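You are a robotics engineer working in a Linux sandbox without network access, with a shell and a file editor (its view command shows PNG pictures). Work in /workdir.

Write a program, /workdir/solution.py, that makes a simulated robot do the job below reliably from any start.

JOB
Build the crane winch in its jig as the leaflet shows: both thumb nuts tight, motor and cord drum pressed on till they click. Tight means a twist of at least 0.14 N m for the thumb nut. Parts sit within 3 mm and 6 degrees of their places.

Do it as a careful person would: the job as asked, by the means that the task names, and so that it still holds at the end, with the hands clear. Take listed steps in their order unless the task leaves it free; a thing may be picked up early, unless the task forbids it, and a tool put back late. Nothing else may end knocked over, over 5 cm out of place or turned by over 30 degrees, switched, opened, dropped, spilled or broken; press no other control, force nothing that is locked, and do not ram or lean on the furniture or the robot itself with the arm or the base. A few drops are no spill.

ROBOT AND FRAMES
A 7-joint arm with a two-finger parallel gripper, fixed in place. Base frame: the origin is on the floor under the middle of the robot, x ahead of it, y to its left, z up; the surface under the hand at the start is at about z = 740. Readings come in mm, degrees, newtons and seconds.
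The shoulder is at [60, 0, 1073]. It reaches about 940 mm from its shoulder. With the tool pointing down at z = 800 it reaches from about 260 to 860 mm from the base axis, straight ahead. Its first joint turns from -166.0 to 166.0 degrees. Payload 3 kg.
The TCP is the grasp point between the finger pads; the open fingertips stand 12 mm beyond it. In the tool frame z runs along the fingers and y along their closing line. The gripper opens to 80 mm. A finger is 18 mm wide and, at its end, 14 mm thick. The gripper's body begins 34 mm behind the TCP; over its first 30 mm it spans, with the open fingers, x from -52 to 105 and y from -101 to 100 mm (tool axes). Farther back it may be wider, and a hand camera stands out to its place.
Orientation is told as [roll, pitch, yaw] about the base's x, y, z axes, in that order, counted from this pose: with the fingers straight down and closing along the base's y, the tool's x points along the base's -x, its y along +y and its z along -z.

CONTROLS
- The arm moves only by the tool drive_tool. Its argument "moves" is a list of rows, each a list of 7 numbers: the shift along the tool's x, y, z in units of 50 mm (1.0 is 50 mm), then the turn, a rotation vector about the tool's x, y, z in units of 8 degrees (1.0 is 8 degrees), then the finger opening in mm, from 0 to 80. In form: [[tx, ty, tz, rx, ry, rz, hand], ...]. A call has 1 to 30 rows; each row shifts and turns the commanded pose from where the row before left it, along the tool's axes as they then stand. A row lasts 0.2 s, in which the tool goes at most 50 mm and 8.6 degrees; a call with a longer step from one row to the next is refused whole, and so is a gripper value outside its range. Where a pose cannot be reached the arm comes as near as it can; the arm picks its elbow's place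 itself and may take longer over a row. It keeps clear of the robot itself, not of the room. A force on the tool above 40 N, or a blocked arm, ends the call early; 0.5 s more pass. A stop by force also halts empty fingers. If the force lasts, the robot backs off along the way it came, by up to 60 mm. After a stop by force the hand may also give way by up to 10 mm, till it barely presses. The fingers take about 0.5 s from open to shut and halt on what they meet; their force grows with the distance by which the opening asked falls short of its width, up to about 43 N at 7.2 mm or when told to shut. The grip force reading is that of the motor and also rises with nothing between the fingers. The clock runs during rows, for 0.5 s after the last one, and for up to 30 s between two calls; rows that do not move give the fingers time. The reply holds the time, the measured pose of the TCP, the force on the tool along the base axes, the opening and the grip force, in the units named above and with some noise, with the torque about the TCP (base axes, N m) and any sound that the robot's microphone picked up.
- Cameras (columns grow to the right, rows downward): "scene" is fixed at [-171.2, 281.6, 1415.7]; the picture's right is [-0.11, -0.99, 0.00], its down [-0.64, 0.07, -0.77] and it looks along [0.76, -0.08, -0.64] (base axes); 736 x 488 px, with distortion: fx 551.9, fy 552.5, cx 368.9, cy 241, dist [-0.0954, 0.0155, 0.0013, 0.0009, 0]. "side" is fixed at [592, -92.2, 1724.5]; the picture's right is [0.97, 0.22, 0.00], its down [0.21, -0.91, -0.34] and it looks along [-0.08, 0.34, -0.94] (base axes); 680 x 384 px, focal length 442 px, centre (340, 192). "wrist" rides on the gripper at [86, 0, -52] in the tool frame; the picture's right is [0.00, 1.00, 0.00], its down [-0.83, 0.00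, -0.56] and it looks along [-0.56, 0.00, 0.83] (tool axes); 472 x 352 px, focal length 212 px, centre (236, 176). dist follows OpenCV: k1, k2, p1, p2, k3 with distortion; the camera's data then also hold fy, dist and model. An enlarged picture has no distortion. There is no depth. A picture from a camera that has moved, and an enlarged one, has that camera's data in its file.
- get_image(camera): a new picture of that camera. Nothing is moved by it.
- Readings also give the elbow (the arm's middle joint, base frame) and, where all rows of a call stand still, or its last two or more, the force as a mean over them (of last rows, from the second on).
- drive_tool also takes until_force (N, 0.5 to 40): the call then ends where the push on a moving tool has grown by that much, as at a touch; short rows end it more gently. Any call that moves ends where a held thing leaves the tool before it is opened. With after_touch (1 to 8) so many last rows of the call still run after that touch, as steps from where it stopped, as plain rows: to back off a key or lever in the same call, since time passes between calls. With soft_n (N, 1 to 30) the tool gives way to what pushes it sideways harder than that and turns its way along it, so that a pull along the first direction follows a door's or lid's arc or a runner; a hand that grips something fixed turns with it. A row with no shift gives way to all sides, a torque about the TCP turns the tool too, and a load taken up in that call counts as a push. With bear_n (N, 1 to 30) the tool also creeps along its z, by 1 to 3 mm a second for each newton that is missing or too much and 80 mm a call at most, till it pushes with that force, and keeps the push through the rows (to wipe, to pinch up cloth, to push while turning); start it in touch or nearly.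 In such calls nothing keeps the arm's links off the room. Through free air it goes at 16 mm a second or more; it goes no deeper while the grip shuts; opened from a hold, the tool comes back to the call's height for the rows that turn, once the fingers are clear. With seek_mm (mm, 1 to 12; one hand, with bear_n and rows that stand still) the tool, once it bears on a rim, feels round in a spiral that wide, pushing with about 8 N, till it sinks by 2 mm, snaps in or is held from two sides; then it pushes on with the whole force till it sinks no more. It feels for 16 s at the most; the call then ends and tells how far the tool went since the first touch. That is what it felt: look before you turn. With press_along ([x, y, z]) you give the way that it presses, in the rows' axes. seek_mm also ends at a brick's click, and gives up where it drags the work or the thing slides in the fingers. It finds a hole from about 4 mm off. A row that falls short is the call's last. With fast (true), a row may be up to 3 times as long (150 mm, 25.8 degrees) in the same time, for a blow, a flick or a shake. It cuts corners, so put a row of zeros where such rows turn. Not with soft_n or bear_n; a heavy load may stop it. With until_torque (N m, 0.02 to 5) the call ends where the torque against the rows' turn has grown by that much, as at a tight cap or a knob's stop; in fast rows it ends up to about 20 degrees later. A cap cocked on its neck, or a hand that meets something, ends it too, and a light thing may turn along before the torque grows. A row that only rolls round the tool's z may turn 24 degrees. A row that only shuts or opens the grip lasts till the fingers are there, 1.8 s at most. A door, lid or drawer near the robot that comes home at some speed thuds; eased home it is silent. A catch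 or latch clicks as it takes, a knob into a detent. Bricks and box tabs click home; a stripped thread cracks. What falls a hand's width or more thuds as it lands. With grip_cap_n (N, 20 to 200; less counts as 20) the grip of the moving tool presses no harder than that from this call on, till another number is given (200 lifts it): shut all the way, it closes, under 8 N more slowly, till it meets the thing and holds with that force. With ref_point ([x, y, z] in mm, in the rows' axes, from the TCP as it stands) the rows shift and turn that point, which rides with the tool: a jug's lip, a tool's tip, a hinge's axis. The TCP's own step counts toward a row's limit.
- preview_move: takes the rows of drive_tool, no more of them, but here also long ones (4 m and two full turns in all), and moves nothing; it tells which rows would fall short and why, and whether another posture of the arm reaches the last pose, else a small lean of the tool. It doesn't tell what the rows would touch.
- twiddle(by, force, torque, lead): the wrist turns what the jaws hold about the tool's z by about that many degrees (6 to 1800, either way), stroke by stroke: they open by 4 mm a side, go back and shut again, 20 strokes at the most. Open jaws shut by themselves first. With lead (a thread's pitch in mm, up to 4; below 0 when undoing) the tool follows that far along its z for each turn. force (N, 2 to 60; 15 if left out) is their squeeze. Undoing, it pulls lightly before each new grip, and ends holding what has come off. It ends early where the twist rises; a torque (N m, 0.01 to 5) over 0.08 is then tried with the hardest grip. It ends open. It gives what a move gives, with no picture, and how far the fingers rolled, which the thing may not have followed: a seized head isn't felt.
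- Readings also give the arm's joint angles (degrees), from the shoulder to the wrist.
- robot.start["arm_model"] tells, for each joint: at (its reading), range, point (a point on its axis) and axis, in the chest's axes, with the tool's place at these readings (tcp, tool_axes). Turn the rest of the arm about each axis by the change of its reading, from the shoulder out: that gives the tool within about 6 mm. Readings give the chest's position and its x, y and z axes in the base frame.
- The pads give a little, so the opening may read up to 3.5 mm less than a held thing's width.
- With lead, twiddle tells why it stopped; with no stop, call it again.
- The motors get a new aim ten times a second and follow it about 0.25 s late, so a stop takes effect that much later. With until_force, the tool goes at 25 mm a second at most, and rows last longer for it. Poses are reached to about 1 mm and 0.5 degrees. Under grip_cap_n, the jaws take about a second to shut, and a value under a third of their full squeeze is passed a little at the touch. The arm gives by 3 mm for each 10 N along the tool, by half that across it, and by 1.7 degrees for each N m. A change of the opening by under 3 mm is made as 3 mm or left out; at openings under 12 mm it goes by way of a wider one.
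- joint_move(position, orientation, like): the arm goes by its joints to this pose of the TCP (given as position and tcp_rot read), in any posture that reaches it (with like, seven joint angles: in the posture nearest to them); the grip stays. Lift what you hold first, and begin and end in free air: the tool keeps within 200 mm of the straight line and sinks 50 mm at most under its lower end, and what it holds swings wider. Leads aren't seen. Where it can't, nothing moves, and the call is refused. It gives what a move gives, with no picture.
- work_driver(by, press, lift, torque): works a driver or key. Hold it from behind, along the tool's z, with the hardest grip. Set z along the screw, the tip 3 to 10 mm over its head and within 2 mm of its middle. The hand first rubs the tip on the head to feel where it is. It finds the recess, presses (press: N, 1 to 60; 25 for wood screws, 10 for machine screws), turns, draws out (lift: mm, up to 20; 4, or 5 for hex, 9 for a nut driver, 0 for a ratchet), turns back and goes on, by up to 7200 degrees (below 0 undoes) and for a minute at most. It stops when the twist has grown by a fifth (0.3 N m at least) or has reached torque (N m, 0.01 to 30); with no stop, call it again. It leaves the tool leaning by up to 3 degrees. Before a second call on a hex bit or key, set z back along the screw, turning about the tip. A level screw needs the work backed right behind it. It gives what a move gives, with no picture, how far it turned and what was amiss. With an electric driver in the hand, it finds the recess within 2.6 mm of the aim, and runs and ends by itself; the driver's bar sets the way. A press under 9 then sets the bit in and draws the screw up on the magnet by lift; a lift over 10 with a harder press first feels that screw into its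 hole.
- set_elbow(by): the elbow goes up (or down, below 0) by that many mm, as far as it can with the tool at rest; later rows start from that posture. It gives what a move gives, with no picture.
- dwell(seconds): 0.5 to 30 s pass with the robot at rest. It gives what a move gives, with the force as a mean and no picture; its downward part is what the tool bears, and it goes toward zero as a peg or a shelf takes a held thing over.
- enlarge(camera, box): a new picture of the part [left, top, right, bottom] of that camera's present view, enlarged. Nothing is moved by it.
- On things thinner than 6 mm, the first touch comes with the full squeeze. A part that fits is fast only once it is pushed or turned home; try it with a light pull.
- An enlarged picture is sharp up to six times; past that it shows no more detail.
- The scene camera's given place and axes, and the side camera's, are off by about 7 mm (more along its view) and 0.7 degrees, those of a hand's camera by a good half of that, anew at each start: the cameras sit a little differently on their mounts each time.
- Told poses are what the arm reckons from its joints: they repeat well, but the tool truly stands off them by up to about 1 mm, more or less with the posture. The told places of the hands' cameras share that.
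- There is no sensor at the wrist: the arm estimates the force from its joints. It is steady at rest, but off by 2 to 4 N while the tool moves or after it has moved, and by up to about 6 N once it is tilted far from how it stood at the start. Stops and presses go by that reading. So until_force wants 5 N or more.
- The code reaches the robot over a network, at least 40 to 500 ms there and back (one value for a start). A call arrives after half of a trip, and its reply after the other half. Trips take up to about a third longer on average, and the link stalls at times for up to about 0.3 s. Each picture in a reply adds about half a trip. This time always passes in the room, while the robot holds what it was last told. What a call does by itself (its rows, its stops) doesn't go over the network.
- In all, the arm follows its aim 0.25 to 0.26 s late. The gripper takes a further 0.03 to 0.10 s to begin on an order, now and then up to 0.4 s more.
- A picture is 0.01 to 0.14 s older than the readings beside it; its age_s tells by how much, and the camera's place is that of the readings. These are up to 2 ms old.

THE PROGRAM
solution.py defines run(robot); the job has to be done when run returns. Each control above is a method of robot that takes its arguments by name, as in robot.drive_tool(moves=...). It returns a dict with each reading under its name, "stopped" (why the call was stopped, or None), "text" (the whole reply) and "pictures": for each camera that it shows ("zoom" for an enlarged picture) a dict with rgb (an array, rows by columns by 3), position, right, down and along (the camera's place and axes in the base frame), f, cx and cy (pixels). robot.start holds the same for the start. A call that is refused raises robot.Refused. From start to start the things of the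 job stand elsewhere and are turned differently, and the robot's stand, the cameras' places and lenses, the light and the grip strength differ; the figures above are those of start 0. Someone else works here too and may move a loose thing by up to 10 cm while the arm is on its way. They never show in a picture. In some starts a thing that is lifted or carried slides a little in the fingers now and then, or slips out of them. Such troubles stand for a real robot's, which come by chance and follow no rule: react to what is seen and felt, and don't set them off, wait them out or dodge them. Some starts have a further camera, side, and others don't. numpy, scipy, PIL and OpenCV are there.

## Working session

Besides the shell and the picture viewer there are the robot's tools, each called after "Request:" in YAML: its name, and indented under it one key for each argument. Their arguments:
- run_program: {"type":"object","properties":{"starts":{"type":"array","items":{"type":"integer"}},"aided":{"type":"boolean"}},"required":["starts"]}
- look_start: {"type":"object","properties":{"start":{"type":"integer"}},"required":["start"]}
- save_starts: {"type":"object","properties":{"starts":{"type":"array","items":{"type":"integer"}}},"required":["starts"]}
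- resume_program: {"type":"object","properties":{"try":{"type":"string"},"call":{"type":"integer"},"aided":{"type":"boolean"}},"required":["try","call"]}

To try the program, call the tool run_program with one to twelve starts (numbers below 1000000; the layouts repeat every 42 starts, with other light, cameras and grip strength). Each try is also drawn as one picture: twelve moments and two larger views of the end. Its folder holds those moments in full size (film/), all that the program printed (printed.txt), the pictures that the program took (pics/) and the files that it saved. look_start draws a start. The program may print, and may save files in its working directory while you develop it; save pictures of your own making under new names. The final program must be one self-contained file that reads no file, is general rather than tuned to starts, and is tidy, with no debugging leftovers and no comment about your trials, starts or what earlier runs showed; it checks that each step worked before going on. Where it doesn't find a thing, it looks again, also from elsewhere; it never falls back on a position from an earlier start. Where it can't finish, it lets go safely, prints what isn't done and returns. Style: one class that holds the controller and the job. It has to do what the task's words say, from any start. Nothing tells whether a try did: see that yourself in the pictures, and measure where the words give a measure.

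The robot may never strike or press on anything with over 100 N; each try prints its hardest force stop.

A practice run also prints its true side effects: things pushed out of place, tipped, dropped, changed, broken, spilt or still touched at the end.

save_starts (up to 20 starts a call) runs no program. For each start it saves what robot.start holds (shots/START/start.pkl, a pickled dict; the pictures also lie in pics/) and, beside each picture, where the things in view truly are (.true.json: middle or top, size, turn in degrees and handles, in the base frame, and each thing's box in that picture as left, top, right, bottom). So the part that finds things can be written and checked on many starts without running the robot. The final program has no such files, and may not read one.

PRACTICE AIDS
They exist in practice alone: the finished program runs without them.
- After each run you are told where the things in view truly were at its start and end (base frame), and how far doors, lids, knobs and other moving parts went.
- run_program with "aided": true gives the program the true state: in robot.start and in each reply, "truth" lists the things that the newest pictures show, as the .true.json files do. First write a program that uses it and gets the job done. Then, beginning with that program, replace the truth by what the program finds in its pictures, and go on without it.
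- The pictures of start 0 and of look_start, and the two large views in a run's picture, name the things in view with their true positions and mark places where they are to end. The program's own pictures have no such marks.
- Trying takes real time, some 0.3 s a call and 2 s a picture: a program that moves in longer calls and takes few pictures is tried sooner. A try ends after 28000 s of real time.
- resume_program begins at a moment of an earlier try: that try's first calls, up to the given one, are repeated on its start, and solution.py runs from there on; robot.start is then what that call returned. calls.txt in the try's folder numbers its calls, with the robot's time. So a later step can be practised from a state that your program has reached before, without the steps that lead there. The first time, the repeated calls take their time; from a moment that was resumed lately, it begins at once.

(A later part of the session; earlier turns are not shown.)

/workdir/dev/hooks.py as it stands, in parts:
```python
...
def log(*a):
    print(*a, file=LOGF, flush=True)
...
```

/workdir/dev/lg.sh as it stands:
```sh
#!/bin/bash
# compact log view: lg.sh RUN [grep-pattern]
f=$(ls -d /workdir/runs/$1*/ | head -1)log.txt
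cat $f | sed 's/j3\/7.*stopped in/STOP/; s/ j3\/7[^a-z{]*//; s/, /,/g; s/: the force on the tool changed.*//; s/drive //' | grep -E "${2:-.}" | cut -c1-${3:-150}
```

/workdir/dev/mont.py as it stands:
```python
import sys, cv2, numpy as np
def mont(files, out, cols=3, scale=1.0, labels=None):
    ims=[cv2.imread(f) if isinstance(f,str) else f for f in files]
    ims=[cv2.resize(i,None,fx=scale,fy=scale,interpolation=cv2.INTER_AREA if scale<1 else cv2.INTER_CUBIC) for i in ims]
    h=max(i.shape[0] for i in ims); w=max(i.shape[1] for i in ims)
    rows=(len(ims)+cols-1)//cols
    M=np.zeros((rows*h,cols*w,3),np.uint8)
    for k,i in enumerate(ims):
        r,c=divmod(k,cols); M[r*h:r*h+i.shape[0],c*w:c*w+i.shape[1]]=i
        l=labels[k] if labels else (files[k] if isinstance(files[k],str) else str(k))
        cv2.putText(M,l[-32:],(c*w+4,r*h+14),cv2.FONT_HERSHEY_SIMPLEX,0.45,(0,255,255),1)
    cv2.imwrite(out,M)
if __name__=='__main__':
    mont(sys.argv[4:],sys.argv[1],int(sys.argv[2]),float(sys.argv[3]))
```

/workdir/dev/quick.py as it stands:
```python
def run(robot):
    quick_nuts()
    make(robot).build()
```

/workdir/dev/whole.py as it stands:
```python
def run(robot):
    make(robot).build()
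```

Request:
run_program:
  starts: [0,1]
  aided: true

```text
start 0: the program ran to its end; ended at 496 s after 290 calls; force stops 0; side effects: none; picture: runs/023_start0/film.png
truly, at the start (base frame, mm): winch case middle [340.0, 385.0, 763.0], turned 116.0 degrees; long shaft middle [783.0, 181.0, 775.0], turned 134.0 degrees; red gear middle [799.0, 93.0, 756.0], turned 134.0 degrees; green gear middle [844.0, 46.0, 756.0], turned 134.0 degrees; white gear middle [754.0, 140.0, 756.0], turned 134.0 degrees; bridge plate middle [484.0, 154.0, 746.0], turned -24.0 degrees; spacer middle [459.0, 289.0, 744.0], turned -106.0 degrees; thumb nut middle [523.0, 337.0, 747.0], turned -116.0 degrees; thumb nut middle [394.0, 102.0, 747.0], turned -180.0 degrees; winch motor middle [880.0, 76.0, 766.0], turned -46.0 degrees; cord drum middle [504.0, 5.0, 752.0], turned 17.0 degrees
truly, at the end (base frame, mm): winch case middle [596.0, 207.0, 773.0], turned -45.0 degrees; short shaft middle [585.0, 217.0, 770.0], turned 167.0 degrees; red gear middle [621.0, 182.0, 772.0], turned 119.0 degrees; green gear middle [602.0, 201.0, 772.0], turned 104.0 degrees; white gear middle [585.0, 217.0, 772.0], turned 90.0 degrees; bridge plate middle [600.0, 203.0, 789.0], turned -45.0 degrees; spacer middle [621.0, 182.0, 790.0], turned -107.0 degrees; thumb nut middle [647.0, 156.0, 798.0], turned -75.0 degrees; thumb nut middle [552.0, 251.0, 798.0], turned 180.0 degrees; winch motor middle [571.0, 232.0, 796.0], turned -44.0 degrees; cord drum middle [621.0, 182.0, 807.0], turned 32.0 degrees; gear stand middle [813.0, 107.0, 749.0], turned -47.0 degrees; leaflet middle [853.0, 338.0, 873.0], turned -44.0 degrees
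The winch is built.

start 1: the program ran to its end; ended at 488 s after 352 calls; force stops 0; side effects: none; picture: runs/023_start1/film.png
truly, at the start (base frame, mm): winch case middle [623.0, 72.0, 763.0], turned 4.0 degrees; long shaft middle [516.0, -389.0, 775.0], turned 82.0 degrees; red gear middle [456.0, -456.0, 756.0], turned 82.0 degrees; green gear middle [446.0, -520.0, 756.0], turned 82.0 degrees; white gear middle [465.0, -392.0, 756.0], turned 82.0 degrees; bridge plate middle [445.0, 153.0, 746.0], turned -105.0 degrees; spacer middle [290.0, 12.0, 744.0], turned 18.0 degrees; thumb nut middle [519.0, -46.0, 747.0], turned -49.0 degrees; thumb nut middle [310.0, -136.0, 747.0], turned -34.0 degrees; winch motor middle [492.0, -530.0, 766.0], turned -98.0 degrees; cord drum middle [330.0, -399.0, 752.0], turned -61.0 degrees; gear stand middle [475.0, -459.0, 749.0], turned -98.0 degrees; leaflet middle [719.0, -289.0, 873.0], turned -93.0 degrees
truly, at the end (base frame, mm): winch case middle [519.0, -167.0, 778.0], turned -91.0 degrees; short shaft middle [519.0, -152.0, 776.0], turned -179.0 degrees; red gear middle [518.0, -202.0, 775.0], turned 73.0 degrees; green gear middle [519.0, -176.0, 776.0], turned 43.0 degrees; white gear middle [519.0, -152.0, 777.0], turned 103.0 degrees; bridge plate middle [519.0, -173.0, 793.0], turned -91.0 degrees; spacer middle [518.0, -203.0, 793.0], turned 11.0 degrees; thumb nut middle [520.0, -106.0, 806.0], turned -77.0 degrees; thumb nut middle [517.0, -240.0, 799.0], turned -75.0 degrees; winch motor middle [520.0, -133.0, 802.0], turned -92.0 degrees; cord drum middle [518.0, -204.0, 809.0], turned -32.0 degrees; leaflet middle [719.0, -289.0, 873.0], turned -93.0 degrees;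 gear stand middle [474.0, -460.0, 749.0], turned -98.0 degrees
The winch is built.
```

```bash
cd /workdir; for r in 023 024; do ls -la --time-style=full-iso runs/$r*/ | awk '{print substr($7,1,8),$9}' | grep 'jpg\| \.$' | sed -n '1p;2p;$p' | tr '\n' ' '; echo; dev/lg.sh $r '^<< (ins|press|seated|mount.*False|pick.*False|search)|TRUE moved|HEARD' 120 | tr '\n' ';'; echo; done
```

```text
01:05:04 . 00:53:37 f001.jpg 01:06:07 f160.jpg 
<< insert case True gap 0.4;    TRUE moved winch case [-4.2,0.1,33.0] yaw -0.0 tilt 0;<< seated case True ;<< insert left shaft True gap -0.4;    TRUE moved short shaft [-19.1,0.8,30.0] yaw -150.0 tilt 0;<< seated left shaft True ;<< insert middle shaft True gap 0.1;    TRUE moved short shaft [5.0,0.8,30.0] yaw 166.0 tilt 0;<< seated middle shaft True ;<< insert long shaft True gap 0.1;    TRUE moved long shaft [30.4,0.8,42.0] yaw -150.0 tilt 0;<< seated long shaft True ;<< insert red gear True gap 0.0;    TRUE moved red gear [30.4,0.8,32.0] yaw 164.0 tilt 0;<< seated red gear True ;<< insert green gear True gap 0.5;    TRUE moved green gear [3.6,0.8,32.0] yaw 149.0 tilt 0;<< seated green gear True ;<< insert white gear True gap -0.2;    TRUE moved white gear [-20.5,0.8,32.0] yaw 135.0 tilt 0;<< seated white gear True ;<< insert bridge True gap 0.8;    TRUE moved bridge plate [0.0,1.5,49.0] yaw -0.0 tilt 0;<< seated bridge True ;<< insert left nut True gap 6.2;    TRUE moved thumb nut [-66.4,0.2,58.0] yaw -135.0 tilt 0;<< insert right nut True gap 5.6;    TRUE moved thumb nut [67.2,0.8,58.0] yaw -30.0 tilt 0;<< insert motor True gap 2.5;    HEARD snap;<< press_home motor True gap -0.0;    TRUE moved winch motor [-40.3,0.8,56.0] yaw 1.0 tilt 0;<< seated motor True ;<< insert spacer True gap 1.5;    TRUE moved spacer [30.4,2.2,50.0] yaw -60.0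 tilt 0;<< seated spacer True ;<< insert drum True gap 2.9;    HEARD snap;<< press_home drum True gap 2.0;    TRUE moved cord drum [31.1,1.5,67.0] yaw 77.0 tilt 0;<< seated drum True ;

ls: cannot access 'runs/024*/': No such file or directory
ls: cannot access '/workdir/runs/024*/': No such file or directory
cat: log.txt: No such file or directory
```

```bash
cd /workdir; ls -d runs/02[3-9]*; dev/lg.sh 023_start1 '.' 150 | sed -n '/mount case/,/<< mount case/p' | head -70;  dev/lg.sh 023_start1 '^<< (ins|press|seated|mount.*False|pick.*False|search)|TRUE moved|HEARD' 120 | tr '\n' ';'
```

```text
runs/023_start0
runs/023_start1
>> mount case
>> pick case
#21 t49 n17  p [-249.51,107.71,84.7] [-0.2,-10.0,95.9] F [0.7,0.0,1.1] T 0.08 w 71.9 g 0.0
   fit7 case q=0.77 d [-0.48,2.5,-0.32,0.0,0.0,-2.15] at [-252.44,109.26,-0.32] 93.8 tilt 0.0
   fit8 case q=0.66 d [0.49,-2.5,-0.34,-0.0,-0.0,-2.16] at [-252.43,109.25,-0.34] -86.2 tilt 0.0
#23 t51 n4  p [-252.0,106.71,35.7] [0.0,-10.2,93.8] F [0.2,-0.1,1.6] T -0.01 w 71.9 g 0.0
#24 t53 n5 {'until_force': 10} p [-252.3,107.11,16.1] [0.0,-10.2,93.8] F [0.8,-1.5,0.7] T 0.09 w 71.9 g 0.1
   fit9 case q=0.73 d [0.02,0.04,0.28,0.0,-0.0,0.01] at [-252.48,109.29,-0.04] 93.9 tilt 0.0
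#26 t54 n3  p [-252.2,107.11,16.1] [0.0,-10.2,93.8] F [0.7,-1.6,0.8] T 0.07 w 55.4 g 28.7
#27 t56 n7  p [-251.9,106.81,41.2] [0.0,-10.2,93.8] F [0.9,-0.2,0.4] T -0.15 w 55.4 g 28.9
<< pick case True 
>> insert case
#28 t62 n23  p [-1.98,0.12,44.8] [-0.1,-10.6,0.2] F [1.1,-0.7,0.0] T -0.04 w 55.4 g 28.9
    TRUE in hand [0.1,-0.2,7.9] tilt 0 mine [-1.5,0.1,7.1] tilt 0.4
    TRUE in hand [0.1,-0.2,7.9] tilt 0 mine [-1.5,0.1,7.1] tilt 0.4
   fit10 case q=0.71 d [-0.06,-0.16,0.13,0.09,-0.07,-0.08] at [0.27,0.1,28.81] 0.2 tilt 0.5
   fit11 case q=0.70 d [-0.01,-0.16,0.11,0.1,-0.08,-0.07] at [0.34,0.1,28.79] 0.2 tilt 0.5
   fit12 jig q=0.61 d [-0.64,0.06,-0.56,0.02,-0.03,0.01] at [-0.64,0.06,-0.56] 0.0 tilt 0.0
#31 t64 n4  p [-2.68,0.22,34.8] [-0.1,-10.6,0.2] F [1.3,0.5,0.6] T 0.05 w 55.4 g 29.0
    TRUE in hand [-0.4,-0.3,7.0] tilt 0 mine [-1.6,-0.0,7.3] tilt 0.5
    TRUE in hand [-0.4,-0.3,7.0] tilt 0 mine [-1.6,-0.0,7.3] tilt 0.5
   fit13 case q=0.70 d [0.13,-0.15,0.27,0.14,-0.11,-0.07] at [-0.22,0.23,18.95] 0.2 tilt 0.5
   fit14 case q=0.72 d [0.01,-0.15,0.32,0.17,-0.09,-0.08] at [-0.35,0.23,19.0] 0.2 tilt 0.5
   fit15 jig q=0.69 d [0.05,-0.01,0.26,0.02,-0.01,-0.01] at [-0.58,0.05,-0.3] -0.0 tilt 0.1
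#34 t66 n7  p [-3.08,-0.18,34.5] [-0.1,-10.6,0.2] F [0.7,0.5,1.5] T -0.01 w 55.4 g 29.3
#35 t68 n7 {'until_force': 6.0} p [-2.98,-0.38,27.7] [-0.1,-10.6,0.2] F [1.2,0.1,1.0] T 0.0 w 55.4 g 29.2
#36 t69 n4 {'until_force': 6} p [-2.88,-0.08,25.5] [-0.1,-10.3,0.1] F [0.6,1.4,1.5] T 0.02 w 55.4 g 28.9 STOP row 3
<< insert case True gap -0.1
#37 t71 n3  p [-2.88,-0.08,25.5] [0.0,-10.4,0.1] F [0.7,1.3,1.7] T 0.03 w 64.4 g 0.1
#38 t72 n5  p [-3.08,-0.08,70.2] [-0.1,-10.3,0.2] F [1.1,-0.5,-0.5] T -0.04 w 64.4 g 0.1
>> seated case
    TRUE moved winch case [-4.4,-0.1,32.6] yaw 0.1 tilt 0
   fit16 case q=0.79 d [-0.06,0.17,-0.12,-0.05,0.06,0.07] at [-0.57,0.09,9.58] 0.1 tilt 0.2
<< seated case True 
<< mount case True 
<< insert case True gap -0.1;    TRUE moved winch case [-4.4,-0.1,32.6] yaw 0.1 tilt 0;<< seated case True ;<< insert left shaft True gap 0.1;    TRUE moved short shaft [-19.4,-0.1,29.6] yaw -89.9 tilt 0;<< seated left shaft True ;<< insert middle shaft True gap -0.1;    TRUE moved short shaft [4.6,-0.1,29.6] yaw 165.1 tilt 0;<< seated middle shaft True ;<< insert long shaft True gap -0.2;    TRUE moved long shaft [30.6,-0.0,41.6] yaw -134.9 tilt 0;<< seated long shaft True ;<< insert red gear True gap 0.1;    TRUE moved red gear [30.6,1.0,31.6] yaw 165.1 tilt 0;<< seated red gear True ;<< insert green gear True gap 0.0;    TRUE moved green gear [4.6,0.9,31.6] yaw 135.1 tilt 0;<< seated green gear True ;<< insert white gear True gap 0.2;    TRUE moved white gear [-20.4,-0.1,31.6] yaw -164.9 tilt 0;<< seated white gear True ;<< insert bridge True gap 1.2;    TRUE moved bridge plate [-0.4,0.9,48.6] yaw 0.1 tilt 0;<< seated bridge True ;    TRUE moved winch case [-5.4,0.9,37.6] yaw 0.1 tilt 1;    TRUE moved long shaft [29.6,-0.0,46.6] yaw -135.9 tilt 0;    TRUE moved short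 shaft [3.6,0.9,35.6] yaw 168.1 tilt 1;    TRUE moved short shaft [-20.4,0.9,35.6] yaw -86.9 tilt 1;    TRUE moved red gear [29.6,-0.0,36.6] yaw 164.1 tilt 1;    TRUE moved green gear [3.6,0.9,36.6] yaw 135.1 tilt 1;    TRUE moved white gear [-20.4,0.9,36.6] yaw -165.9 tilt 1;    TRUE moved bridge plate [-0.4,0.9,53.6] yaw -0.9 tilt 1;    TRUE moved winch case [-9.4,0.9,36.6] yaw -0.9 tilt 3;    TRUE moved long shaft [26.6,-0.0,43.6] yaw -136.9 tilt 3;    TRUE moved short shaft [-0.4,0.9,33.6] yaw 167.1 tilt 3;    TRUE moved short shaft [-24.4,0.9,34.6] yaw -86.9 tilt 3;    TRUE moved red gear [25.6,-0.0,33.6] yaw 164.1 tilt 3;    TRUE moved green gear [-0.4,0.9,35.6] yaw 134.1 tilt 3;    TRUE moved white gear [-24.4,0.9,36.6] yaw -165.9 tilt 3;    TRUE moved bridge plate [-3.4,0.9,52.6] yaw -0.9 tilt 3;    TRUE moved winch case [-11.4,1.9,38.6] yaw -0.9 tilt 4;    TRUE moved short shaft [-26.4,1.9,36.6] yaw -87.9 tilt 4;    TRUE moved white gear [-26.4,1.9,38.6] yaw -165.9 tilt 4;    TRUE moved long shaft [22.6,1.0,45.6] yaw -137.9 tilt 5;    TRUE moved short shaft [-4.4,1.9,36.6] yaw 166.1 tilt 5;    TRUE moved short shaft [-28.4,2.9,38.6] yaw -88.9 tilt 5;    TRUE moved red gear [21.6,1.0,35.6] yaw 162.1 tilt 5;    TRUE moved green gear [-5.4,1.9,37.6] yaw 133.1 tilt 5;    TRUE moved white gear [-29.4,2.9,39.6] yaw -166.9 tilt 5;    TRUE moved bridge plate [-7.4,1.9,55.6] yaw -1.9 tilt 5;<< insert left nut True gap 6.2;    TRUE moved thumb nut [-73.4,2.8,65.6] yaw 13.1 tilt 3;<< insert right nut True gap 2.1;    TRUE moved bridge plate [-7.4,0.9,52.6] yaw -0.9 tilt 3;    TRUE moved thumb nut [59.6,-0.9,58.6] yaw 14.1 tilt 3;    TRUE moved short shaft [-4.4,0.9,33.6] yaw 166.1 tilt 3;<< insert motor True gap 3.3;    HEARD snap;<< press_home motor True gap 1.9;    TRUE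 moved winch motor [-46.4,1.8,61.6] yaw -2.9 tilt 3;<< seated motor True ;<< insert spacer True gap 0.5;    TRUE moved spacer [23.6,1.0,52.6] yaw 100.1 tilt 3;<< seated spacer True ;<< insert drum True gap 1.8;    HEARD snap;<< press_home drum True gap 0.6;    TRUE moved cord drum [24.6,1.0,68.6] yaw 58.1 tilt 3;<< seated drum True ;
```

```bash
cd /workdir; dev/lg.sh 023_start1 '.' 150 | sed -n '/>> insert bridge/,/<< pick left nut/p' | grep -v 'TRUE in' | head -60
```

```text
>> insert bridge
#175 t260 n20  p [-6.78,0.11,123.8] [-0.4,-0.1,179.3] F [0.2,-0.2,-1.6] T -0.01 w 33.7 g 28.7
   fit85 bridge q=0.64 d [-0.18,-1.17,0.14,0.0,-0.26,-0.33] at [0.4,0.74,109.12] -0.8 tilt 0.4
   fit86 bridge q=0.61 d [-0.0,-1.15,-0.1,-0.02,-0.51,-0.37] at [0.16,0.72,108.85] -0.8 tilt 0.6
   fit87 case q=0.57 d [0.36,0.28,0.05,-0.0,0.0,-0.03] at [-0.07,0.84,9.85] -0.0 tilt 0.1
#178 t262 n8  p [-6.78,-0.89,88.6] [-0.3,0.5,179.7] F [1.8,-0.2,0.2] T 0.16 w 33.7 g 29.1
   fit88 bridge q=0.63 d [-0.07,-1.04,0.06,0.03,-0.24,-0.34] at [0.45,-0.38,73.91] -0.4 tilt 0.3
   fit89 bridge q=0.63 d [-0.0,-1.05,-0.1,0.01,-0.42,-0.32] at [0.34,-0.36,73.74] -0.4 tilt 0.1
   fit90 case q=0.65 d [-0.2,0.14,-0.61,-0.0,0.01,-0.08] at [-0.27,0.98,9.24] -0.1 tilt 0.1
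#181 t265 n7  p [-7.38,0.71,88.5] [-0.3,0.5,179.8] F [-0.4,0.1,-0.2] T 0.09 w 33.7 g 29.1
#182 t267 n7  p [-7.28,0.61,88.4] [-0.3,0.5,179.7] F [0.3,0.9,-0.1] T 0.07 w 33.7 g 28.7
#183 t269 n8 {'until_force': 6.0} p [-7.09,1.01,79.8] [-0.3,0.5,179.7] F [0.6,-0.9,0.6] T 0.17 w 33.7 g 28.7
#184 t272 n13 {'until_force': 6} p [-7.29,0.81,57.9] [-0.3,0.3,179.7] F [0.0,-0.6,0.9] T -0.03 w 33.7 g 29.4 STOP row 12
<< insert bridge True gap 1.2
#185 t274 n3  p [-7.29,0.81,57.8] [-0.3,0.3,179.7] F [0.1,-0.9,0.2] T 0.0 w 42.6 g 0.1
#186 t275 n5  p [-7.49,0.91,103.0] [-0.3,0.3,179.7] F [0.7,-0.6,-0.3] T -0.13 w 42.6 g 0.1
>> seated bridge
    TRUE moved bridge plate [-0.4,0.9,48.6] yaw 0.1 tilt 0
   fit91 bridge q=0.71 d [0.11,-0.28,1.03,0.04,-0.52,-0.02] at [0.0,1.04,42.98] -0.4 tilt 0.6
<< seated bridge True 
<< mount bridge True 
=== STATE bridge after call 187
>> mount left nut
>> pick left nut
#188 t278 n8  p [-132.49,1.65,54.1] [-0.2,0.1,210.0] F [-0.3,-0.2,0.3] T 0.01 w 35.6 g 0.2
   fit92 left nut q=0.80 d [-2.06,0.51,-0.27,-0.0,-0.0,-3.9] at [-134.06,2.51,-0.27] -3.9 tilt 0.0
#190 t279 n2  p [-133.69,2.65,39.0] [-0.1,0.0,206.3] F [-0.3,-0.4,1.9] T 0.04 w 35.6 g 0.1
#191 t281 n5 {'until_force': 10} p [-133.99,2.25,18.9] [-0.2,0.0,206.4] F [0.2,-1.0,0.7] T 0.04 w 35.6 g 0.2
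   fit93 left nut q=0.70 d [0.46,0.43,0.43,-0.0,0.0,-0.47] at [-133.57,2.91,0.16] -4.4 tilt 0.0
#193 t282 n3  p [-133.99,2.15,18.8] [-0.2,0.0,206.4] F [0.0,-1.0,0.7] T 0.02 w 18.8 g 29.9
#194 t284 n7  p [-133.99,2.15,43.8] [-0.1,0.0,206.4] F [1.5,-0.9,-1.2] T -0.11 w 18.8 g 28.9
<< pick left nut True 
```

```bash
cd /workdir; dev/lg.sh 023_start1 '.' 150 | sed -n '/>> insert left nut/,/<< insert left nut/p' | grep -v 'TRUE in\|TRUE moved .*\(gear\|shaft\)' | head -40; python dev/mont.py dev/m1.png 3 1.0 runs/023_start1/f09{1,4,6,7,9}.jpg runs/023_start1/f102.jpg
```

```text
>> insert left nut
#195 t286 n8  p [-67.98,0.29,85.6] [-0.5,0.1,180.1] F [-0.7,0.7,-0.6] T -0.02 w 18.8 g 29.5
   fit94 left nut q=0.76 d [0.11,-0.09,-0.02,0.02,-0.03,0.23] at [-67.37,0.96,66.95] -30.4 tilt 0.3
   fit95 left nut q=0.74 d [0.0,-0.09,0.04,0.03,-0.15,0.3] at [-67.3,0.96,67.0] -30.4 tilt 0.3
   fit96 case+bridge q=0.51 d [0.33,-0.25,0.22,-0.04,0.0,0.09] at [0.06,0.73,9.46] -0.0 tilt 0.1
#198 t288 n4  p [-67.58,-0.01,76.8] [-0.5,0.1,180.1] F [1.0,0.1,1.0] T 0.1 w 18.8 g 28.9
   fit97 left nut q=0.77 d [0.07,-0.28,-0.29,0.0,-0.06,0.25] at [-66.94,0.86,57.88] -30.4 tilt 0.3
   fit98 left nut q=0.78 d [0.0,-0.28,-0.27,0.01,-0.28,0.36] at [-66.94,0.86,57.89] -30.3 tilt 0.3
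   fit99 case+bridge q=0.55 d [-0.58,0.35,0.27,-0.03,0.01,-0.1] at [-0.52,1.07,9.74] -0.1 tilt 0.1
#201 t291 n7  p [-67.88,-0.01,76.9] [-0.5,0.1,180.1] F [1.2,0.2,0.5] T 0.04 w 18.8 g 29.0
#202 t293 n7  p [-68.68,0.49,76.4] [-0.5,0.1,180.1] F [0.6,0.0,0.8] T 0.09 w 18.8 g 28.8
#203 t295 n7 {'until_force': 6.0} p [-67.88,0.59,73.7] [-0.5,0.1,180.1] F [-0.7,-1.4,-0.3] T 0.02 w 18.8 g 29.1 STOP row 5
#204 t296 n2  p [-68.68,0.49,80.6] [-0.5,0.1,180.1] F [-0.2,-0.2,-1.8] T -0.08 w 18.8 g 29.2
#205 t297 n3  p [-69.99,0.78,77.5] [0.2,0.0,179.6] F [1.2,0.5,0.0] T 0.04 w 18.8 g 28.8
   fit100 left nut q=0.75 d [0.13,0.03,0.11,0.03,-0.08,0.35] at [-69.44,1.11,58.97] -30.8 tilt 0.4
   fit101 left nut q=0.74 d [0.0,0.02,0.17,0.06,-0.32,0.5] at [-69.39,1.11,59.02] -30.7 tilt 0.6
   fit102 case+bridge q=0.48 d [0.26,-0.28,-0.28,-0.04,-0.01,0.14] at [-0.27,0.79,9.46] 0.0 tilt 0.2
#208 t299 n7  p [-68.28,0.39,77.4] [0.2,0.0,179.6] F [2.0,0.2,-0.5] T 0.08 w 18.8 g 28.6
#209 t301 n7  p [-68.48,0.39,77.0] [0.2,0.0,179.6] F [0.4,-0.6,1.2] T 0.03 w 18.5 g 29.0
#210 t303 n8 {'until_force': 6.0} p [-67.88,0.49,72.4] [0.2,-0.1,179.6] F [-0.3,-1.9,0.8] T 0.16 w 18.5 g 28.6 STOP row 5
#211 t304 n2  p [-68.69,0.79,79.4] [0.2,-0.1,179.6] F [1.1,-1.9,-1.4] T -0.1 w 18.5 g 28.8
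#212 t305 n3  p [-67.49,0.99,78.0] [-0.1,0.4,179.5] F [0.1,-3.9,4.6] T -0.02 w 18.5 g 29.0
    TRUE moved winch case [-5.4,0.9,37.6] yaw 0.1 tilt 1
    TRUE moved bridge plate [-0.4,0.9,53.6] yaw -0.9 tilt 1
   fit103 left nut q=0.58 d [-0.13,0.1,-1.87,0.06,0.06,0.02] at [-66.48,1.31,57.5] -31.2 tilt 0.5
   fit104 left nut q=0.73 d [0.0,0.12,-2.17,0.12,-1.04,0.05] at [-66.97,1.28,57.18] -31.2 tilt 0.7
   fit105 case+bridge q=0.42 d [-1.42,1.21,0.65,-0.05,-0.01,-0.35] at [-1.69,2.01,10.11] -0.3 tilt 0.2
#215 t308 n7  p [-67.89,1.79,79.1] [0.0,0.2,179.5] F [-2.2,-1.0,6.9] T -0.02 w 18.5 g 29.4
#216 t310 n7  p [-68.89,1.99,79.2] [-0.1,0.2,179.6] F [-3.1,-0.1,7.1] T 0.01 w 18.5 g 29.0
#217 t311 n8 {'until_force': 6.0} p [-68.69,1.59,79.0] [-0.1,0.3,179.6] F [-0.6,1.1,1.5] T 0.0 w 18.5 g 29.2 STOP row 3
#218 t312 n3  p [-70.29,1.88,79.3] [0.1,0.9,179.6] F [-0.1,-0.3,1.1] T -0.03 w 18.5 g 29.1
    TRUE moved winch case [-9.4,0.9,36.6] yaw -0.9 tilt 3
    TRUE moved bridge plate [-3.4,0.9,52.6] yaw -0.9 tilt 3
   fit106 left nut q=0.43 d [0.03,-0.08,0.12,0.01,-0.03,-0.17] at [-69.63,2.17,58.61] -31.3 tilt 0.5
   fit107 left nut q=0.77 d [-0.0,-0.12,-0.43,0.13,-2.82,-0.09] at [-70.61,2.17,58.05] -31.2 tilt 3.0
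   fit108 case+bridge q=0.38 d [-2.88,-1.15,2.4,0.01,0.02,-0.72] at [-4.57,0.89,12.51] -1.1 tilt 0.2
#221 t315 n7  p [-72.79,2.08,82.0] [-0.2,3.9,178.7] F [0.2,0.0,0.1] T -0.06 w 18.5 g 29.0
#222 t317 n7  p [-72.59,0.98,82.1] [-0.1,4.0,178.8] F [0.2,0.4,-0.5] T -0.14 w 18.5 g 29.3
#223 t318 n8 {'until_force': 6.0} p [-72.39,0.98,79.1] [-0.2,3.9,178.7] F [-0.4,0.9,1.3] T -0.1 w 18.5 g 29.4 STOP row 4
#224 t319 n2  p [-72.68,0.58,85.5] [-0.2,3.8,178.8] F [-0.3,-1.3,-2.2] T -0.17 w 18.5 g 29.0
```

View /workdir/dev/m1.png

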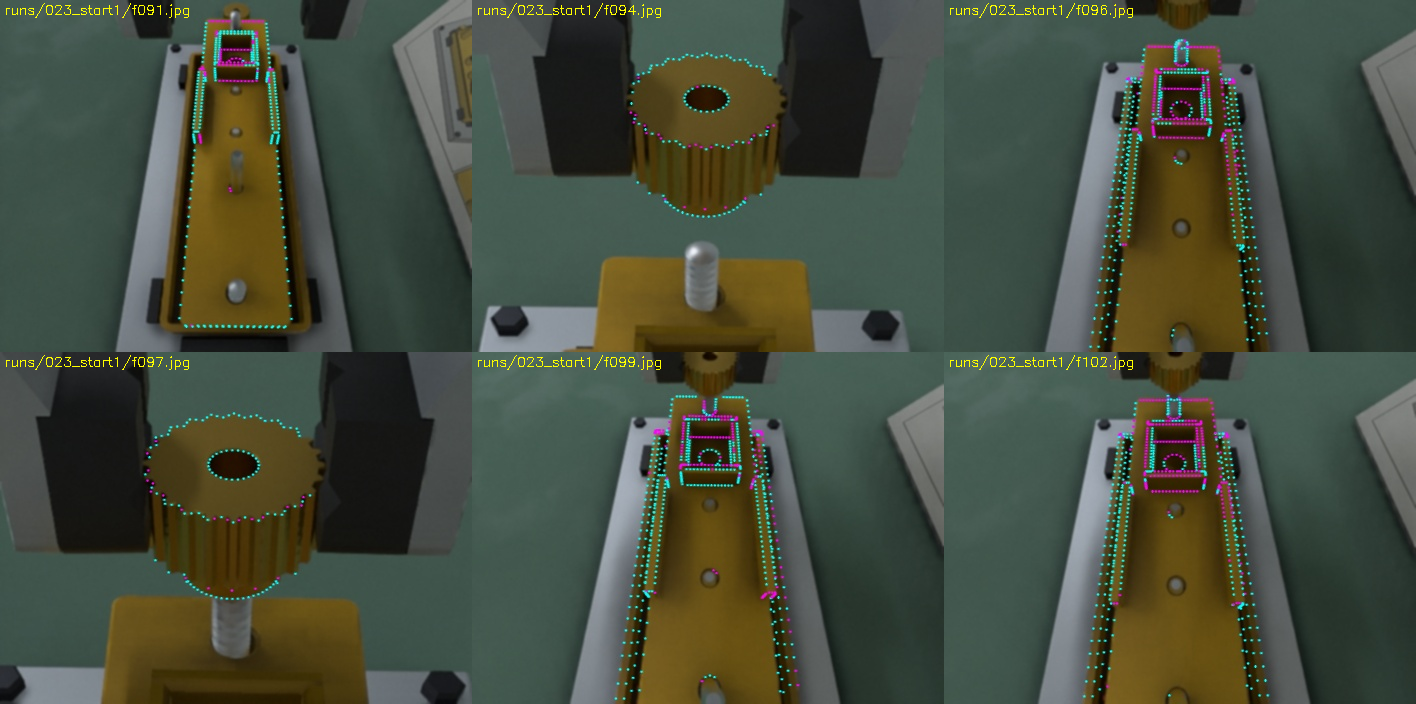

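```bash
cd /workdir
cat > dev/qs.py <<'EOF'
import sys,glob,re,collections,numpy as np
D=collections.defaultdict(list)
for pat in sys.argv[1:]:
  for f in glob.glob(f'/workdir/runs/{pat}*/log.txt'):
    ctx=[]
    for l in open(f):
        if l.startswith('>>'): ctx.append(l.split()[1])
        elif l.startswith('<<'): ctx.pop()
        m=re.match(r'\s+fit\d+ (.*) q=([\d.]+)',l)
        if m:
            n=m[1]; n='tray' if n.startswith('tray') else 'shaft' if n in('left shaft','middle shaft') else n
            D[(ctx[-1] if ctx else '',n)].append(float(m[2]))
for k in sorted(D): v=np.array(D[k]); print(f'{k[0]:7s}{k[1]:12s} n={len(v):3d} low',np.sort(v)[:4],'med',round(float(np.median(v)),2))
EOF
python dev/qs.py 023_start0; grep -c '^#' runs/023_start0/log.txt; grep -E 'STATE' runs/023_start0/log.txt | tr '\n' ' '; grep 'TRUE in' runs/023_start0/log.txt | sed 's/, /,/g' | awk 'NR%4==0' | cut -c18-
```

```text
insert bridge       n=  4 low [0.55 0.66 0.67 0.67] med 0.67
insert case         n= 18 low [0.63 0.69 0.74 0.75] med 0.79
insert case+bridge  n= 10 low [0.62 0.65 0.69 0.69] med 0.71
insert drum         n=  4 low [0.47 0.48 0.63 0.64] med 0.55
insert green gear   n=  4 low [0.36 0.36 0.39 0.42] med 0.38
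insert jig          n=  2 low [0.89 0.92] med 0.91
insert left nut     n=  8 low [0.7  0.71 0.75 0.77] med 0.78
insert long shaft   n=  7 low [0.8  0.8  0.81 0.81] med 0.81
insert motor        n=  4 low [0.56 0.62 0.65 0.7 ] med 0.64
insert red gear     n=  4 low [0.58 0.62 0.65 0.67] med 0.64
insert shaft        n= 10 low [0.68 0.68 0.71 0.71] med 0.83
insert spacer       n=  4 low [0.31 0.47 0.48 0.48] med 0.47
insert white gear   n=  4 low [0.75 0.76 0.79 0.8 ] med 0.78
pick   bridge       n=  3 low [0.38 0.72 0.72] med 0.72
pick   case         n=  3 low [0.64 0.77 0.78] med 0.77
pick   drum         n=  2 low [0.56 0.56] med 0.56
pick   green gear   n=  2 low [0.76 0.85] med 0.8
pick   left nut     n=  4 low [0.8  0.83 0.9  0.91] med 0.86
pick   long shaft   n=  2 low [0.66 0.78] med 0.72
pick   motor        n=  2 low [0.54 0.59] med 0.56
pick   red gear     n=  2 low [0.85 0.86] med 0.85
pick   shaft        n=  5 low [0.7  0.71 0.75 0.81] med 0.75
pick   spacer       n=  2 low [0.63 0.78] med 0.71
pick   tray         n=  8 low [0.57 0.72 0.73 0.74] med 0.74
pick   white gear   n=  2 low [0.79 0.88] med 0.83
seated bridge       n=  1 low [0.76] med 0.76
seated case         n=  1 low [0.79] med 0.79
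seated drum         n=  1 low [0.63] med 0.63
seated green gear   n=  1 low [0.78] med 0.78
seated long shaft   n=  1 low [0.72] med 0.72
seated motor        n=  1 low [0.6] med 0.6
seated red gear     n=  1 low [0.74] med 0.74
seated shaft        n=  2 low [0.55 0.71] med 0.63
seated spacer       n=  1 low [0.57] med 0.57
seated white gear   n=  1 low [0.92] med 0.92
survey jig          n=  6 low [0.82 0.83 0.83 0.84] med 0.83
184
=== STATE survey after call 20 === STATE case after call 38 === STATE left shaft after call 60 === STATE middle shaft after call 81 === STATE long shaft after call 101 === STATE red gear after call 122 === STATE green gear after call 142 === STATE white gear after call 162 === STATE bridge after call 182 === STATE left nut after call 203 === STATE right nut after call 223 === STATE motor after call 246 === STATE spacer after call 267 === STATE drum after call 288 [-3.8,-0.2,7.4] tilt 0 mine [-4.4,-0.3,6.7] tilt 0.2
[0.1,-0.5,-18.3] tilt 0 mine [-1.3,-0.1,-17.9] tilt 0.2
[-14.8,17.3,-37.9] tilt 0 mine [-0.1,-0.2,-16.9] tilt 0.4
[-15.6,17.4,-28.5] tilt 0 mine [-0.0,-0.1,-16.8] tilt 0.5
[0.4,-0.7,-22.9] tilt 0 mine [0.0,0.1,-22.9] tilt 0.3
[0.2,-0.5,-11.7] tilt 0 mine [0.1,-0.3,-11.4] tilt 0.2
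[1.2,0.7,-9.4] tilt 2 mine [0.5,-0.2,-9.9] tilt 0.2
[0.7,0.6,-13.7] tilt 0 mine [0.5,-0.3,-14.2] tilt 0.3
[7.7,0.1,-9.6] tilt 0 mine [7.2,-0.3,-9.2] tilt 0.4
[1.9,0.3,-12.0] tilt 0 mine [0.0,-0.4,-11.2] tilt 0.3
[2.1,-0.2,-12.3] tilt 0 mine [0.5,0.3,-11.3] tilt 0.1
[2.2,-0.6,-18.4] tilt 1 mine [3.2,0.1,-17.5] tilt 0.5
[0.1,-0.3,-10.8] tilt 2 mine [-0.2,0.2,-9.6] tilt 0.7
[-0.5,-0.4,-2.3] tilt 0 mine [0.4,0.7,-2.4] tilt 0.3
```

```bash
cd /workdir; dev/lg.sh 023_start0 'fit.*(green|drum|spacer)' 120
```

```text
   fit39 tray+long shaft+red gear+green gear+whit q=0.74 d [0.03,0.25,0.14,0.0,-0.0,-0.02] at [219.71,83.75,0.13] -1.4 t
   fit49 tray+red gear+green gear+white gear+moto q=0.80 d [-0.13,0.11,-0.12,-0.0,-0.0,-0.2] at [219.58,83.86,0.01] -1.6
   fit60 tray+green gear+white gear+motor q=0.72 d [-0.72,0.21,-0.43,-0.0,0.0,0.12] at [218.87,84.09,-0.41] -1.5 tilt 0.
   fit61 green gear q=0.85 d [0.26,0.07,-0.18,0.0,-0.0,-0.08] at [283.6,62.5,5.41] -1.5 tilt 0.0
   fit62 green gear q=0.76 d [0.12,0.09,0.1,0.0,-0.0,0.04] at [283.73,62.59,5.51] -1.5 tilt 0.0
   fit63 green gear q=0.39 d [0.06,-0.37,0.92,-0.14,-0.05,0.54] at [3.84,-0.9,87.23] -29.0 tilt 0.5
   fit64 green gear q=0.42 d [0.0,-0.41,1.06,-0.28,-0.69,0.34] at [4.01,-0.99,87.39] -29.2 tilt 1.0
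   fit67 green gear q=0.36 d [0.09,0.27,0.81,-0.03,-0.0,0.33] at [3.74,-0.04,50.42] -29.7 tilt 0.2
   fit68 green gear q=0.36 d [-0.0,0.22,0.82,-0.11,-0.96,0.74] at [4.0,-0.11,50.47] -29.3 tilt 1.1
   fit70 green gear q=0.78 d [0.97,-1.16,-0.1,-0.12,0.07,-0.75] at [3.44,0.17,21.53] -30.5 tilt 0.1
   fit118 spacer q=0.78 d [1.28,-0.48,0.53,0.0,0.0,-0.0] at [-158.72,-38.48,0.53] -0.0 tilt 0.0
   fit119 spacer q=0.63 d [0.31,0.11,-0.04,0.0,0.0,-0.0] at [-158.41,-38.37,0.49] -0.0 tilt 0.0
   fit120 spacer q=0.31 d [0.05,0.81,0.1,0.07,0.01,0.03] at [29.08,-1.33,109.69] 0.0 tilt 0.6
   fit121 spacer q=0.47 d [0.0,0.97,0.54,0.06,2.62,0.06] at [29.7,-1.65,110.14] 0.1 tilt 3.1
   fit124 spacer q=0.48 d [0.09,0.37,0.42,0.02,-0.02,-0.0] at [31.17,-0.86,73.55] 0.2 tilt 0.7
   fit125 spacer q=0.48 d [0.0,0.38,0.47,0.04,-0.09,0.0] at [31.24,-0.89,73.6] 0.2 tilt 0.7
   fit127 spacer q=0.57 d [-0.11,-0.3,0.8,0.04,-0.12,0.0] at [30.74,1.21,47.05] 0.6 tilt 0.2
   fit128 drum q=0.56 d [1.13,-0.4,0.41,-0.0,0.0,0.0] at [73.13,-206.4,0.41] 0.0 tilt 0.0
   fit129 drum q=0.56 d [-0.03,-0.19,0.09,-0.0,0.0,0.0] at [73.1,-206.59,0.5] 0.0 tilt 0.0
   fit130 drum q=0.64 d [0.11,0.56,-0.43,0.04,-0.06,0.01] at [30.18,0.74,109.28] 15.3 tilt 0.2
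   fit131 drum q=0.63 d [0.0,0.57,-0.39,0.07,-0.13,0.01] at [30.26,0.7,109.31] 15.3 tilt 0.3
   fit134 drum q=0.47 d [0.08,0.14,0.15,-0.01,0.01,-0.0] at [30.89,1.69,74.46] 15.3 tilt 0.3
   fit135 drum q=0.48 d [0.0,0.14,0.2,-0.01,0.09,-0.0] at [30.99,1.66,74.5] 15.3 tilt 0.3
   fit137 drum q=0.63 d [-0.54,-0.38,1.16,0.49,0.12,-0.0] at [30.27,1.24,55.1] 15.2 tilt 0.1
```

```bash
cd /workdir; python dev/mont.py dev/m1.png 3 1.0 runs/023_start0/f{067,120,124,128,129,134}.jpg
```

```text
(no output)
```

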